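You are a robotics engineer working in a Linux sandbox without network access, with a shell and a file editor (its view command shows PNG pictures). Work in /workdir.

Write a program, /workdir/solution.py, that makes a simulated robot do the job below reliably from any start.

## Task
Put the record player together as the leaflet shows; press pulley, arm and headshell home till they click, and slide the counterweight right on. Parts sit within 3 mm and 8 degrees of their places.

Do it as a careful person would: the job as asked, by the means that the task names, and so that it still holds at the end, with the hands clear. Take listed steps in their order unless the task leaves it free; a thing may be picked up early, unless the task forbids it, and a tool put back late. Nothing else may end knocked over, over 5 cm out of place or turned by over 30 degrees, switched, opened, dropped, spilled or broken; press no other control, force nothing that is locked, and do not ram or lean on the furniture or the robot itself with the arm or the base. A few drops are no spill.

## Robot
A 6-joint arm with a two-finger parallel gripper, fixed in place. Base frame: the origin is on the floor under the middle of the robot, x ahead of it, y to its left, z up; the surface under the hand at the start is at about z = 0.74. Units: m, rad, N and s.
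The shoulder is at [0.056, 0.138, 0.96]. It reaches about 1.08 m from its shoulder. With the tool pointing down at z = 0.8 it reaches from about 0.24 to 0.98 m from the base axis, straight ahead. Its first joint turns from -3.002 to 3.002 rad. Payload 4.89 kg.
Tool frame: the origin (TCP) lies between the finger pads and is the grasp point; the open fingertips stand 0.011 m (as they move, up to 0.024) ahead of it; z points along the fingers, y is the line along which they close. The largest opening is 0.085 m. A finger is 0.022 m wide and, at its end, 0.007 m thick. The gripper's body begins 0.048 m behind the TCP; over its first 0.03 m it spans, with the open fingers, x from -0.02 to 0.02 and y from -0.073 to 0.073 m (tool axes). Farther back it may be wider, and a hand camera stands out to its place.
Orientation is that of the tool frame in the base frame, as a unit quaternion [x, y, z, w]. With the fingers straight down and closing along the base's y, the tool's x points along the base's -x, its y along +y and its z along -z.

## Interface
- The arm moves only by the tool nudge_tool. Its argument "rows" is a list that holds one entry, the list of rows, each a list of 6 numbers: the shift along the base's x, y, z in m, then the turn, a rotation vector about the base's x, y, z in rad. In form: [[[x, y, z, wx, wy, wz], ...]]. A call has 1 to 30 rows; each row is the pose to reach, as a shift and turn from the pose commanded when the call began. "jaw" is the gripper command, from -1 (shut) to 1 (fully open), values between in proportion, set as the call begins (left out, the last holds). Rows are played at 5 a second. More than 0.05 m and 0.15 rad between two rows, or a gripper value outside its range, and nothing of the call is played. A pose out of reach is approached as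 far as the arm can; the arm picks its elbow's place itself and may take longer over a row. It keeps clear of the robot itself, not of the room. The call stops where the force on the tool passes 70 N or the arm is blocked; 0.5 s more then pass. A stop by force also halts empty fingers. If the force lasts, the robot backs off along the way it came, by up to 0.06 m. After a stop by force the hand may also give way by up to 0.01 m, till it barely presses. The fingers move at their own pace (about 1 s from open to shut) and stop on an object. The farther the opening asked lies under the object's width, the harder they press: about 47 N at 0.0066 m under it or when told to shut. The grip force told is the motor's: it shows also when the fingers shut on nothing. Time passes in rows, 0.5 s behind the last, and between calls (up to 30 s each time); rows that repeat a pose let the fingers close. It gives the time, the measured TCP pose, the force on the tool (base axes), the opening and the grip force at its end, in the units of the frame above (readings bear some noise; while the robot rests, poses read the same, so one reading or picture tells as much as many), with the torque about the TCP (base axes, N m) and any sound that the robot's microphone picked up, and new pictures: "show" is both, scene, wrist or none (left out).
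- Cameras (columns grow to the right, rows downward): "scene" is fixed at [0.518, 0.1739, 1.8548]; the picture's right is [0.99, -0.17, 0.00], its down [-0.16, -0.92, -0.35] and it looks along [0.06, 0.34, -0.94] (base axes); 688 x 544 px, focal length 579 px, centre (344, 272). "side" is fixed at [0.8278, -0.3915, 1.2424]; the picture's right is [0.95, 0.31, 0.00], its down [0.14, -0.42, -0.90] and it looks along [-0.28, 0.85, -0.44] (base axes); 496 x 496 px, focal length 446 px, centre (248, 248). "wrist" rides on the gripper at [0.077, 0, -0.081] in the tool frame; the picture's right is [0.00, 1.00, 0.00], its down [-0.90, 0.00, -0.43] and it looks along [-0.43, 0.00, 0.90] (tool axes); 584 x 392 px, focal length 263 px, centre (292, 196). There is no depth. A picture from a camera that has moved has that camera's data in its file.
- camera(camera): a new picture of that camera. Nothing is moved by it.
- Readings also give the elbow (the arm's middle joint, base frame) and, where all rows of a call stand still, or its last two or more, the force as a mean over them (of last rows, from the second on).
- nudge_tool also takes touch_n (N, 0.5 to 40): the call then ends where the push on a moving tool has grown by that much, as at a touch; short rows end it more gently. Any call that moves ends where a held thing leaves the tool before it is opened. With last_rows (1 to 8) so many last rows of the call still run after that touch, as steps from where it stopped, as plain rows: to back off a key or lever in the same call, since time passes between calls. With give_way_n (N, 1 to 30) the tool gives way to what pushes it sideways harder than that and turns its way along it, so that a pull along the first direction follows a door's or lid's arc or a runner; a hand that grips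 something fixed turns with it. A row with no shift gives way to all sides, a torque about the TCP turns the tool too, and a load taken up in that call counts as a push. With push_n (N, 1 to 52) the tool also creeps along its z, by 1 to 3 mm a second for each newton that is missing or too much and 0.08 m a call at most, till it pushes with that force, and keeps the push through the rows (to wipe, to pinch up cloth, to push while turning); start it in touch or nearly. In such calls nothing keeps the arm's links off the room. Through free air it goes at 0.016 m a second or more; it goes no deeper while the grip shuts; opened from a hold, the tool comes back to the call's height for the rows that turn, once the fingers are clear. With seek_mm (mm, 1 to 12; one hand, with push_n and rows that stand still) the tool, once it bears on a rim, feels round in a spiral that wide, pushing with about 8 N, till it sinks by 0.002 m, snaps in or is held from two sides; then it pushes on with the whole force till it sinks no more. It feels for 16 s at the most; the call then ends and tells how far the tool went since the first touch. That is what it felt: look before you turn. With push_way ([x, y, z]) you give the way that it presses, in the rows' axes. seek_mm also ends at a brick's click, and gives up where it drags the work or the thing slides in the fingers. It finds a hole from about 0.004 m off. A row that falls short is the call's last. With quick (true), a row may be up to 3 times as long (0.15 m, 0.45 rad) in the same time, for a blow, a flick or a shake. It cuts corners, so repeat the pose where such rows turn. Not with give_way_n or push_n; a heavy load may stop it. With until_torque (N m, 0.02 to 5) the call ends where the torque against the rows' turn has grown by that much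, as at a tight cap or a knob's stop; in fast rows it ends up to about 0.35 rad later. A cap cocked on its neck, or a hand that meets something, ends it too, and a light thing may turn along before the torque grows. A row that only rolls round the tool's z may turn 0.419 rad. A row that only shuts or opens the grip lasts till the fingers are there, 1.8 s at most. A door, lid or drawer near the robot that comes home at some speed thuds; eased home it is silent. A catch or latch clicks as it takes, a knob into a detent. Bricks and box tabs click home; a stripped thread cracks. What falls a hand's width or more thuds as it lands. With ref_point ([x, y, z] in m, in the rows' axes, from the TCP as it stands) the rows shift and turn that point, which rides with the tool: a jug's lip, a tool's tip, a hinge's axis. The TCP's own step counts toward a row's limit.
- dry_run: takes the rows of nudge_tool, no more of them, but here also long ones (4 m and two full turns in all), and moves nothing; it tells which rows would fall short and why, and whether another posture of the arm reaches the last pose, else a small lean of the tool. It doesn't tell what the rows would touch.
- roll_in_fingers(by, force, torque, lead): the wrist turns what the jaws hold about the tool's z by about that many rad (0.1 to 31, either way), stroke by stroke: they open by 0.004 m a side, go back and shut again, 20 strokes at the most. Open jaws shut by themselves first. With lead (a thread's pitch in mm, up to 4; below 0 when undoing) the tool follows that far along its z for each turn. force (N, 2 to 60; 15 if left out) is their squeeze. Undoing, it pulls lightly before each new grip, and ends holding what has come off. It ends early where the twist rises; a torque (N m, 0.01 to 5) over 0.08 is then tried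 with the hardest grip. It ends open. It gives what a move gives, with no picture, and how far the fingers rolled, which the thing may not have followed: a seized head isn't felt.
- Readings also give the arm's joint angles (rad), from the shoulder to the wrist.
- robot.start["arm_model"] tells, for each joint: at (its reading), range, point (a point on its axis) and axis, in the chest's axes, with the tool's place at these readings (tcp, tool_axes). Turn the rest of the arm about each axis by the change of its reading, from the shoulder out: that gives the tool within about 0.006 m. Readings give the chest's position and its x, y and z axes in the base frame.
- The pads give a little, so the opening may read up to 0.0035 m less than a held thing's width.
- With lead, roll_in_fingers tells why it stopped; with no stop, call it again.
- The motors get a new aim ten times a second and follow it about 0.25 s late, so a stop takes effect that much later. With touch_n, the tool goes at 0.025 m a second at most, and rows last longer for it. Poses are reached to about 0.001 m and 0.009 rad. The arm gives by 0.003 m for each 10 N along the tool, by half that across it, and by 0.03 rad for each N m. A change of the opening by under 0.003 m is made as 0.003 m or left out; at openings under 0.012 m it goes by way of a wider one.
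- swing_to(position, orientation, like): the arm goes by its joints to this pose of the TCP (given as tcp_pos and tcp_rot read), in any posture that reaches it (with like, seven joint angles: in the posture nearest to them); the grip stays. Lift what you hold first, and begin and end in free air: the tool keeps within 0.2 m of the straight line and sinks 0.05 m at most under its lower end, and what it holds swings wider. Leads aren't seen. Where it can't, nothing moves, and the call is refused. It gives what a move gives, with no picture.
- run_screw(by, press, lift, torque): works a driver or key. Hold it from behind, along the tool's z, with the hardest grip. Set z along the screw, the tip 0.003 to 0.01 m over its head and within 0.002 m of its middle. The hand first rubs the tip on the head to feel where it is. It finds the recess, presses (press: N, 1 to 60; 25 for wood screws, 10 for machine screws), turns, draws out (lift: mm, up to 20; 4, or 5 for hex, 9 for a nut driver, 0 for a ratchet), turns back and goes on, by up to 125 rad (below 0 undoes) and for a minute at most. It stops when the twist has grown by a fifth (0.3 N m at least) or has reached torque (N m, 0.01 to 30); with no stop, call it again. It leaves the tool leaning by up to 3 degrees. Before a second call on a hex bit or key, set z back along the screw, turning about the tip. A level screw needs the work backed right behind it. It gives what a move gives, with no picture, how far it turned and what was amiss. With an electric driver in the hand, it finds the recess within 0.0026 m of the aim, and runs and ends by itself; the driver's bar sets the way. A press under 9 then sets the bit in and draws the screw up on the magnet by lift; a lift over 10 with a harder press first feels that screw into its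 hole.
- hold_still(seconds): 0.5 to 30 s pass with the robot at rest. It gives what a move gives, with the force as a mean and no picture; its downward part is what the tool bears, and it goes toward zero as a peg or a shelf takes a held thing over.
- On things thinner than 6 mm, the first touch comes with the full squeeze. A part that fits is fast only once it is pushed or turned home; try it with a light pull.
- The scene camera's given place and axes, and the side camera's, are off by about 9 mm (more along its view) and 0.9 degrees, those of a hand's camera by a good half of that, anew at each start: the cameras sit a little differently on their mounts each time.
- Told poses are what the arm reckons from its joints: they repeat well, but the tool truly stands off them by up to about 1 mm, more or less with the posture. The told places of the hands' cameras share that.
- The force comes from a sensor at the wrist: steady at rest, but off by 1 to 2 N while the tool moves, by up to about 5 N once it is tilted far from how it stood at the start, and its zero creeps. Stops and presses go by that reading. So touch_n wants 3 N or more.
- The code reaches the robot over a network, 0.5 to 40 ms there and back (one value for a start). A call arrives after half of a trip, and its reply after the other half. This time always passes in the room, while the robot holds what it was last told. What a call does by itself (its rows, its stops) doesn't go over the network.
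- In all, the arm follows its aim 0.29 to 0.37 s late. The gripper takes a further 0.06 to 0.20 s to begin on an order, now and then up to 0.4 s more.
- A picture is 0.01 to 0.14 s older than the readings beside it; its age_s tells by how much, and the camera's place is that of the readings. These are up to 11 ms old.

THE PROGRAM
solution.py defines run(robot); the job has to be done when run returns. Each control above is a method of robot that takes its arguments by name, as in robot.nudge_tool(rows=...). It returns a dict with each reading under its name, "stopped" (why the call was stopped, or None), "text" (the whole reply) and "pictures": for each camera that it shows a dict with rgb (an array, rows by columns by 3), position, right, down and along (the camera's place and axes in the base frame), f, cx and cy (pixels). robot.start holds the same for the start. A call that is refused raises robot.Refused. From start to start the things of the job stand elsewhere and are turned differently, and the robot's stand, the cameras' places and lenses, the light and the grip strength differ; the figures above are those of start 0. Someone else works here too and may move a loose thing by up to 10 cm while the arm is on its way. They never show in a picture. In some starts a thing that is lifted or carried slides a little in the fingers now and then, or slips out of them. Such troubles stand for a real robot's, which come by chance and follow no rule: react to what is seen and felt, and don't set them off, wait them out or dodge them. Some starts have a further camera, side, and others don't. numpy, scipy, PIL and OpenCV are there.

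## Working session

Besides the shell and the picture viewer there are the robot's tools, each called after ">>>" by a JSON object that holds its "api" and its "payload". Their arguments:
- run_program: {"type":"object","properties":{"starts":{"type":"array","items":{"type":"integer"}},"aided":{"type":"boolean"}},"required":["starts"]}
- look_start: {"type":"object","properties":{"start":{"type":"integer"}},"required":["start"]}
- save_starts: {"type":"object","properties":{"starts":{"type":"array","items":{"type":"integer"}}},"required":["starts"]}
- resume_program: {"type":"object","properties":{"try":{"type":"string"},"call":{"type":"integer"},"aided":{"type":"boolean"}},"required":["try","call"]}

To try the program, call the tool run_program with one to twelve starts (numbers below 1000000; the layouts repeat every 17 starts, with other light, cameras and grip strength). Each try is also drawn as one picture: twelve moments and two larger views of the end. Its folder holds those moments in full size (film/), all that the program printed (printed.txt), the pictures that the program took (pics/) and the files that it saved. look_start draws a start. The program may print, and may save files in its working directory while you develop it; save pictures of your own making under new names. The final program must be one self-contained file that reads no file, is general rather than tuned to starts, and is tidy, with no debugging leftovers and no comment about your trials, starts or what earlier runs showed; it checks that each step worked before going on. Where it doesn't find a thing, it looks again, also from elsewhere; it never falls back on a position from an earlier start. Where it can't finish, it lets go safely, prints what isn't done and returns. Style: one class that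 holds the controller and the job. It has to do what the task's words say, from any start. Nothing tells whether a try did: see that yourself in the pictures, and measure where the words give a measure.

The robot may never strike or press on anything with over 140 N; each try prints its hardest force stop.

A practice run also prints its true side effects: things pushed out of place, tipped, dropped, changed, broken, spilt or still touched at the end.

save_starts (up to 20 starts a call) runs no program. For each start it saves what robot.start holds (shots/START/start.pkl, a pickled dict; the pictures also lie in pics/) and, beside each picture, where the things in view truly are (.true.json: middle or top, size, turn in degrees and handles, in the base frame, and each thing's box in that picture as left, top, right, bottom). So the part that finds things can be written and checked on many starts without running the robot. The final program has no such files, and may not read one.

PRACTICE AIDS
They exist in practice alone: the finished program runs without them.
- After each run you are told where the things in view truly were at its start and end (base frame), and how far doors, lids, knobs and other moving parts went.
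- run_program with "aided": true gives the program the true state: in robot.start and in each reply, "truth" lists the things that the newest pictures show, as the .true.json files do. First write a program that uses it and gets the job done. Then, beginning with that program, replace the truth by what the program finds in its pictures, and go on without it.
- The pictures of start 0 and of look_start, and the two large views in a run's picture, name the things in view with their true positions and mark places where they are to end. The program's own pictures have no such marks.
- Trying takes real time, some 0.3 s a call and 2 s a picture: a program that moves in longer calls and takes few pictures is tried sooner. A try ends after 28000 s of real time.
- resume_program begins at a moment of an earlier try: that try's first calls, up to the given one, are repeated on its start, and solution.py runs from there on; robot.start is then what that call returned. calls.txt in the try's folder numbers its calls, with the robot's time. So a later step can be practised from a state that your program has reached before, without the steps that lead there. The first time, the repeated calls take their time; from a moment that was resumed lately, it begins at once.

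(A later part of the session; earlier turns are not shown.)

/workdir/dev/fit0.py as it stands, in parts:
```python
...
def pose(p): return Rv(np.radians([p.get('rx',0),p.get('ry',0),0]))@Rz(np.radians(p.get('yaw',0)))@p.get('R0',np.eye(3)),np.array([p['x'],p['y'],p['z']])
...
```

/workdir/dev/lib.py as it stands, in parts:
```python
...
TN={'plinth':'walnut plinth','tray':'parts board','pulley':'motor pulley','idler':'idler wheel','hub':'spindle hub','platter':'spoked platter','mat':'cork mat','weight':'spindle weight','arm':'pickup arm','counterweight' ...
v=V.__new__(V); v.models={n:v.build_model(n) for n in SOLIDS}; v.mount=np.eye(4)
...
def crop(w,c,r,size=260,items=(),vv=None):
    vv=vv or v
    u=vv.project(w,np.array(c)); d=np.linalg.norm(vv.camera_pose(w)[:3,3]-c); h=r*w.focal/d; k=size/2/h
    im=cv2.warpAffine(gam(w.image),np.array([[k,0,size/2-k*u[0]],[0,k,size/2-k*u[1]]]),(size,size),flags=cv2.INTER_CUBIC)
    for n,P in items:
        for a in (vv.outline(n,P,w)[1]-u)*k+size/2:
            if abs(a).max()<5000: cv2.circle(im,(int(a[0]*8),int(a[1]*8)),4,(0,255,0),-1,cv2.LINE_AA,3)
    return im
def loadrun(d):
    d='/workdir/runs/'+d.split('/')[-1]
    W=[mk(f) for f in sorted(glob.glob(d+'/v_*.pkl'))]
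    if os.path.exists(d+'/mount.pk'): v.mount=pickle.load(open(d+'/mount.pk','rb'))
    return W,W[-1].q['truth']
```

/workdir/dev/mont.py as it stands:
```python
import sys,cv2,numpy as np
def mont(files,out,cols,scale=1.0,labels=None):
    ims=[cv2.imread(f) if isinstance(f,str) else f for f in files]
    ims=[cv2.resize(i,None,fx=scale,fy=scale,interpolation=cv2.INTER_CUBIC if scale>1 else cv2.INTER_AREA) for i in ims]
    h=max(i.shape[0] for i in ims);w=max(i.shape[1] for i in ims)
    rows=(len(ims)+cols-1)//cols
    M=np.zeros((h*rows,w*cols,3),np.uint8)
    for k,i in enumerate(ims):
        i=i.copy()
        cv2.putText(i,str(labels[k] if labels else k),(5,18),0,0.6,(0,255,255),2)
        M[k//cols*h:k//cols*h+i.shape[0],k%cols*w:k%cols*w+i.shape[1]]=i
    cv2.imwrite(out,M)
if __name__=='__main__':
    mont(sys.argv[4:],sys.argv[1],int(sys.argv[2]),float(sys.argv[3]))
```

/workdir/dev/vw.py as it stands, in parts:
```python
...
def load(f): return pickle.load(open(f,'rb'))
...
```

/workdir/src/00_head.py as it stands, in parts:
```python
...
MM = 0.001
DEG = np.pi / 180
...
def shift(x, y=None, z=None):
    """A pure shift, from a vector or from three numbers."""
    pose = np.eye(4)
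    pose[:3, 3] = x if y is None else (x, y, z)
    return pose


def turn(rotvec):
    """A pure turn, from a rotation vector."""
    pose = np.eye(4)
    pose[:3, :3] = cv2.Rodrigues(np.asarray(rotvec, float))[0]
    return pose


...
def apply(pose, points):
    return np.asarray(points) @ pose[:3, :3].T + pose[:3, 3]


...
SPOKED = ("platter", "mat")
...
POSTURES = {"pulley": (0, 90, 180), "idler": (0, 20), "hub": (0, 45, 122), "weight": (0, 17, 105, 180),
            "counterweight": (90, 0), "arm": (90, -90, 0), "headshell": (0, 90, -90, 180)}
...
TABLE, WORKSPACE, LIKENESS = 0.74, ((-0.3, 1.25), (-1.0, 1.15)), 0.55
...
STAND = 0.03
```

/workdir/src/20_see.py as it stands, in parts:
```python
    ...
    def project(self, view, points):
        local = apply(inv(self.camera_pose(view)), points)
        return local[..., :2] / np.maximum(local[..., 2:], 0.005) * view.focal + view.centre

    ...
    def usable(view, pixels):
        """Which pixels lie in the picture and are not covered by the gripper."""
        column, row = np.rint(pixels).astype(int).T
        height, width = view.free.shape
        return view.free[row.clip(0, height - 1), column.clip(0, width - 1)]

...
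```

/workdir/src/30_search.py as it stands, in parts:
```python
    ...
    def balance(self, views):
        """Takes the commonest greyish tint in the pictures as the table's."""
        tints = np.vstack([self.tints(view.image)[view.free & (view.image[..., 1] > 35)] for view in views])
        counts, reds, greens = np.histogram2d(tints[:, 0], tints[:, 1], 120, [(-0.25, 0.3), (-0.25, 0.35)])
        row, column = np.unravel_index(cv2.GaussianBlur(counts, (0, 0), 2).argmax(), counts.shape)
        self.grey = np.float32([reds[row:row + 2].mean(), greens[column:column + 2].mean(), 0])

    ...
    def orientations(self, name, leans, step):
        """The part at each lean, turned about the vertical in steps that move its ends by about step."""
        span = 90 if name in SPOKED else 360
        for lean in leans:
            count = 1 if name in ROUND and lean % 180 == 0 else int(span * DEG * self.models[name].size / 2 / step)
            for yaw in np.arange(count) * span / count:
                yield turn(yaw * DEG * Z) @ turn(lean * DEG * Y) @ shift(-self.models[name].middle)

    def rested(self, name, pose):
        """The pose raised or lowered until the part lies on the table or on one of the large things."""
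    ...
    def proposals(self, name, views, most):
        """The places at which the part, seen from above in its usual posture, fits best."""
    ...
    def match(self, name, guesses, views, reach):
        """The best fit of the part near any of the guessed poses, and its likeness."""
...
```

```bash
cd /workdir && cat >> src/30_search.py <<'E'

    def guesses(self, name, place):
        """Every way in which the part could lie with its middle over the place."""
        step = np.clip(self.models[name].size / 25, 5 * MM, 12 * MM)
        poses = [self.rested(name, shift(place) @ pose) for pose in self.orientations(name, POSTURES.get(name, (0,)), step)]
        if name in SPOKED:
            poses += [shift((TABLE + STAND - pose[2, 3]) * Z) @ pose for pose in poses]
        if name in HOLDERS and "tray" in self.poses:
            held = self.poses["tray"] @ HOLDERS[name]
            if np.linalg.norm((apply(held, self.models[name].middle) - place)[:2]) < 0.04:
                poses.append(held)
        return poses

    def best_views(self, name, pose, views, most=3):
        """The views that show most of the part, and largest."""
        points = apply(pose, self.models[name].skin[::7])
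        worth = [self.usable(view, self.project(view, points)).mean() ** 2 / np.linalg.norm(view.told[:3, 3] - points.mean(0))
                 for view in views]
        return [views[index] for index in np.argsort(worth)[::-1][:most] if worth[index] > 0]
E
cat >> src/00_head.py <<'E'
# Where the tray holds parts.
HOLDERS = {"idler": shift(-0.075, -0.055, 0.019), "counterweight": shift(0, 0.1, 0.026) @ turn(-90 * DEG * X),
           "headshell": shift(0, -0.04, 0.022), "arm": shift(0.075, 0.075, 0.041)}
E
cat > dev/t4.py <<'E'
from lib import *
ORDER=['plinth','tray','leaflet','platter','mat','weight','hub','idler','arm','counterweight','headshell','pulley']
for d in sorted(glob.glob('/workdir/runs/00[67]_*'))[int(sys.argv[1]):int(sys.argv[2])]:
    W,T=loadrun(d); S=[w for w in W if w.name=='survey']; T={**T,**S[-1].q['truth']}; v.poses={}; v.balance(S); out=d[-8:]
    t0=time.time(); ims=[]
    for n in ORDER:
        M=v.models[n]; c=np.array(T[TN[n]]['centre']); sz=M.size; res=[]
        for p in v.proposals(n,S,3):
            V3=v.best_views(n,p,S)
            q,s=v.match(n,v.guesses(n,apply(p,M.middle)),V3,.08 if n=='leaflet' else .02)
            res.append((np.linalg.norm((apply(q,M.middle)-c)[:2]),s,q,V3))
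        good=[r for r in res if r[0]<max(.025,sz*.2)]; bad=[r[1] for r in res if r[0]>=max(.025,sz*.2)]
        out+=' %s %s/%.0f'%(n[:4],'%.0f(%.0f)'%(good[0][1]*100,good[0][0]*1000) if good else 'X',100*max(bad+[0]))
        if good:
            q=v.poses[n]=good[0][2]; ims.append(crop(good[0][3][0],apply(q,M.middle),sz*.65,130,[(n,q)]))
        else: ims.append(np.zeros((130,130,3),np.uint8))
    pickle.dump((v.poses,ims),open(d+'/surv.pk','wb'))
    print(out,'%.0fs'%(time.time()-t0),flush=True)
E
cd dev; export OMP_NUM_THREADS=1 OPENBLAS_NUM_THREADS=1; python3 t4.py 0 6 & python3 t4.py 6 12; wait; python3 -c "
from lib import *
mont(sum([pickle.load(open(f,'rb'))[1] for f in sorted(glob.glob('/workdir/runs/*/surv.pk'))],[]),'a.png',12,1,['']*200)"
```

```text
6_start0 plin 82(0)/29 tray 90(2)/53 leaf X/34 plat X/43 mat 76(4)/60 weig 74(3)/45 hub X/47 idle 93(2)/43 arm X/36 coun 79(3)/53 head 58(3)/37 pull 68(1)/47 46s
_start18 plin 89(1)/35 tray 74(1)/0 leaf 97(19)/48 plat 115(1)/43 mat 104(1)/42 weig 89(2)/43 hub 102(1)/49 idle 95(1)/40 arm 87(2)/38 coun 81(1)/54 head 57(2)/30 pull 73(2)/42 47s
_start10 plin 89(1)/43 tray 90(0)/0 leaf X/38 plat 117(1)/43 mat 59(0)/35 weig 88(1)/42 hub 98(1)/54 idle 97(1)/40 arm 81(1)/31 coun 83(1)/48 head 58(1)/50 pull 65(0)/42 46s
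start184 plin 82(1)/29 tray 87(1)/57 leaf 79(22)/62 plat 113(1)/49 mat 103(2)/41 weig 88(1)/46 hub 102(2)/57 idle 95(2)/43 arm 70(1)/41 coun 72(0)/56 head 52(1)/34 pull 76(2)/65 47s
_start11 plin 91(3)/41 tray 92(3)/43 leaf 75(21)/39 plat 117(3)/44 mat 103(3)/41 weig 85(3)/43 hub 104(2)/44 idle 94(3)/40 arm X/38 coun 76(3)/43 head 58(3)/44 pull 75(3)/64 47s
start202 plin 89(2)/30 tray 87(2)/58 leaf 94(18)/44 plat 116(2)/44 mat 104(2)/39 weig 88(2)/38 hub 96(2)/45 idle 93(2)/47 arm 82(1)/49 coun 74(2)/54 head 54(1)/44 pull 68(1)/57 48s
6_start5 plin 87(0)/32 tray 92(1)/0 leaf 62(19)/35 plat 116(1)/42 mat X/39 weig 93(1)/40 hub 98(0)/42 idle 95(0)/42 arm X/38 coun 76(1)/60 head 64(0)/45 pull 77(0)/57 45s
_start36 plin 88(0)/32 tray 83(1)/53 leaf 96(19)/47 plat 112(1)/46 mat 104(2)/40 weig 91(1)/46 hub 99(1)/57 idle 95(0)/43 arm 80(2)/49 coun 74(1)/49 head 58(1)/46 pull 68(2)/37 48s
start109 plin 69(4)/31 tray 85(1)/55 leaf 89(15)/40 plat 114(2)/42 mat 95(1)/36 weig 85(1)/42 hub 93(2)/45 idle 88(1)/47 arm 76(3)/51 coun 69(3)/51 head 49(3)/45 pull 71(1)/57 52s
_start54 plin 80(1)/28 tray 87(0)/57 leaf 80(16)/40 plat 112(2)/42 mat 103(3)/43 weig 89(1)/47 hub 95(1)/57 idle 93(1)/42 arm 82(2)/49 coun 61(5)/48 head 55(1)/45 pull 84(1)/56 53s
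start127 plin 84(2)/33 tray 81(1)/53 leaf 53(27)/44 plat 114(1)/45 mat 99(1)/43 weig 88(1)/38 hub 99(1)/48 idle 93(1)/43 arm 74(2)/45 coun 78(2)/49 head 67(0)/38 pull 73(1)/42 49s
_start72 plin 87(0)/32 tray 83(1)/46 leaf 95(20)/33 plat 114(2)/42 mat 106(1)/45 weig 90(2)/41 hub 88(1)/50 idle 93(1)/41 arm 72(2)/40 coun 73(2)/56 head 55(1)/40 pull 64(2)/56 50s
```

View /workdir/dev/a.png

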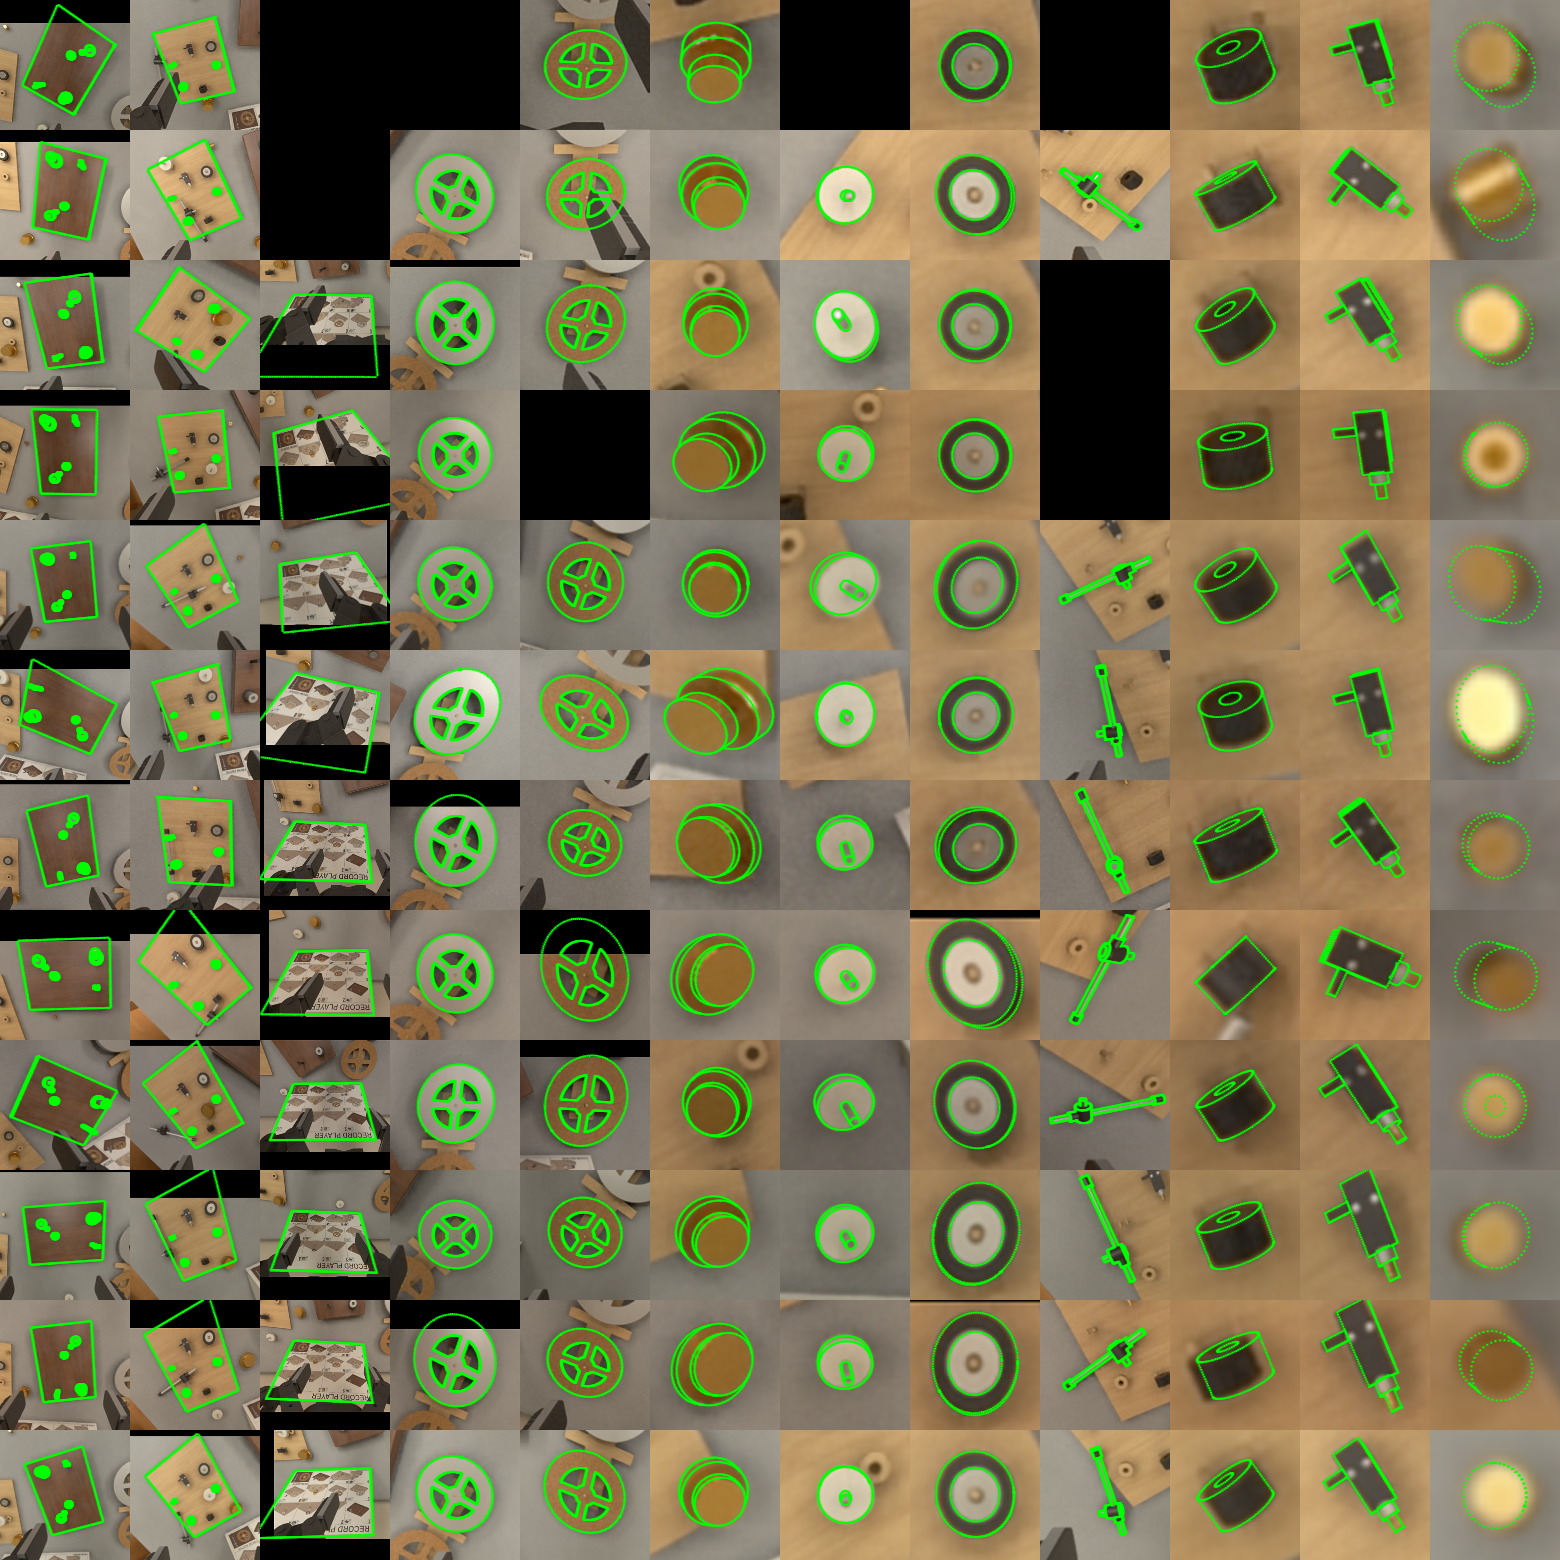

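```bash
cd /workdir
python3 - <<'E'
import pickle,glob,numpy as np
for k in (0,1,5,9,13):
    s=pickle.load(open(f'shots/{k}/start.pkl','rb')); m=s['arm_model']
    print(k,s['chest position'],s['tcp_pos'],s['joint angles'],list(s['pictures']))
print(m); print(s.keys()); print(s['text'][:600])
E
ls runs/005_start12/film | head -3
```

```text
0 [0.0, -0.0002, 0.9601] [0.4969, 0.1465, 1.089] [0.028, -0.113, 0.0, 1.815, 1.703, 1.571, 0.028] ['scene', 'wrist', 'side']
1 [0.0001, -0.0001, 0.9599] [0.5259, 0.1925, 1.0014] [0.122, 0.047, 0.0, 1.89, 1.937, 1.571, 0.124] ['scene', 'wrist', 'side']
5 [0.0001, -0.0001, 0.9601] [0.3385, 0.4179, 1.0453] [0.712, 0.009, 0.0, 1.813, 1.824, 1.571, 0.71] ['scene', 'wrist', 'side']
9 [-0.0, -0.0001, 0.9601] [0.55, 0.1379, 1.0657] [0.009, 0.016, 0.0, 1.752, 1.768, 1.571, 0.009] ['scene', 'wrist', 'side']
13 [0.0002, -0.0002, 0.9601] [0.5413, 0.1443, 1.0263] [0.021, 0.024, 0.0, 1.848, 1.873, 1.569, 0.021] ['scene', 'wrist', 'side']
{'at': [0.02025, 0.02356, 0.0, 1.84883, 1.87204, 1.56853, 0.02007], 'range': [[-2.96706, 2.96706], [-1.65806, 1.95477], [0.0, 0.0], [0.03491, 2.86234], [-1.15192, 4.76475], [-2.96706, 2.96706], [-3.05433, 3.05433]], 'point': [[0.06, 0.0, 0.0], [0.0572, 0.138, 0.0], [0.0572, 0.138, 0.0], [0.0699, 0.0072, 0.4249], [0.4441, 0.0148, 0.3084], [0.4415, 0.1418, 0.3084], [0.5415, 0.144, 0.2084]], 'axis': [[0.0, 0.0, 1.0], [-0.0203, 0.9998, 0.0], [0.0, 0.0, 0.0], [-0.0203, 0.9998, 0.0], [0.0203, -0.9998, 0.0], [-0.9998, -0.0203, 0.0005], [-0.0005, 0.0023, -1.0]], 'slides': [False, False, False, False, False, False, False], 'tcp': [0.5414, 0.1443, 0.0663], 'tool_axes': [[-1.0, -0.0001, 0.0005], [-0.0001, 1.0, 0.0023], [-0.0005, 0.0023, -1.0]]}
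dict_keys(['stopped', 'text', 'time', 'tcp_pos', 'tcp_rot', 'force', 'moment', 'grip_width', 'finger_force', 'joint angles', 'elbow', 'chest position', 'chest axes', 'pictures', 'arm_model'])
time: 0.0
tcp_pos: [0.5413, 0.1443, 1.0263]
tcp_rot: [0.0, 1.0, 0.001, 0.0]
force: [0.0, 0.0, 0.0]
moment: [0.0, 0.0, 0.0]
grip_width: 0.0852
finger_force: 0.1
joint angles: [0.021, 0.024, 0.0, 1.848, 1.873, 1.569, 0.021]
elbow: [0.0698, 0.0071, 1.3849]
chest position: [0.0002, -0.0002, 0.9601]
chest axes: [[1.0, -0.0002, 0.0], [0.0002, 1.0, 0.0], [0.0, 0.0, 1.0]]
00_0s.png
01_11s.png
02_25s.png
```

```bash
cd /workdir && python3 - <<'E'
import cv2,glob,sys
sys.path.insert(0,'dev')
from mont import mont
f=sorted(glob.glob('runs/005_start12/film/*'))
print(len(f),cv2.imread(f[0]).shape)
mont([f[2],f[5],f[8]],'dev/a.png',3,0.8)
E
```

```text
12 (400, 640, 3)
```

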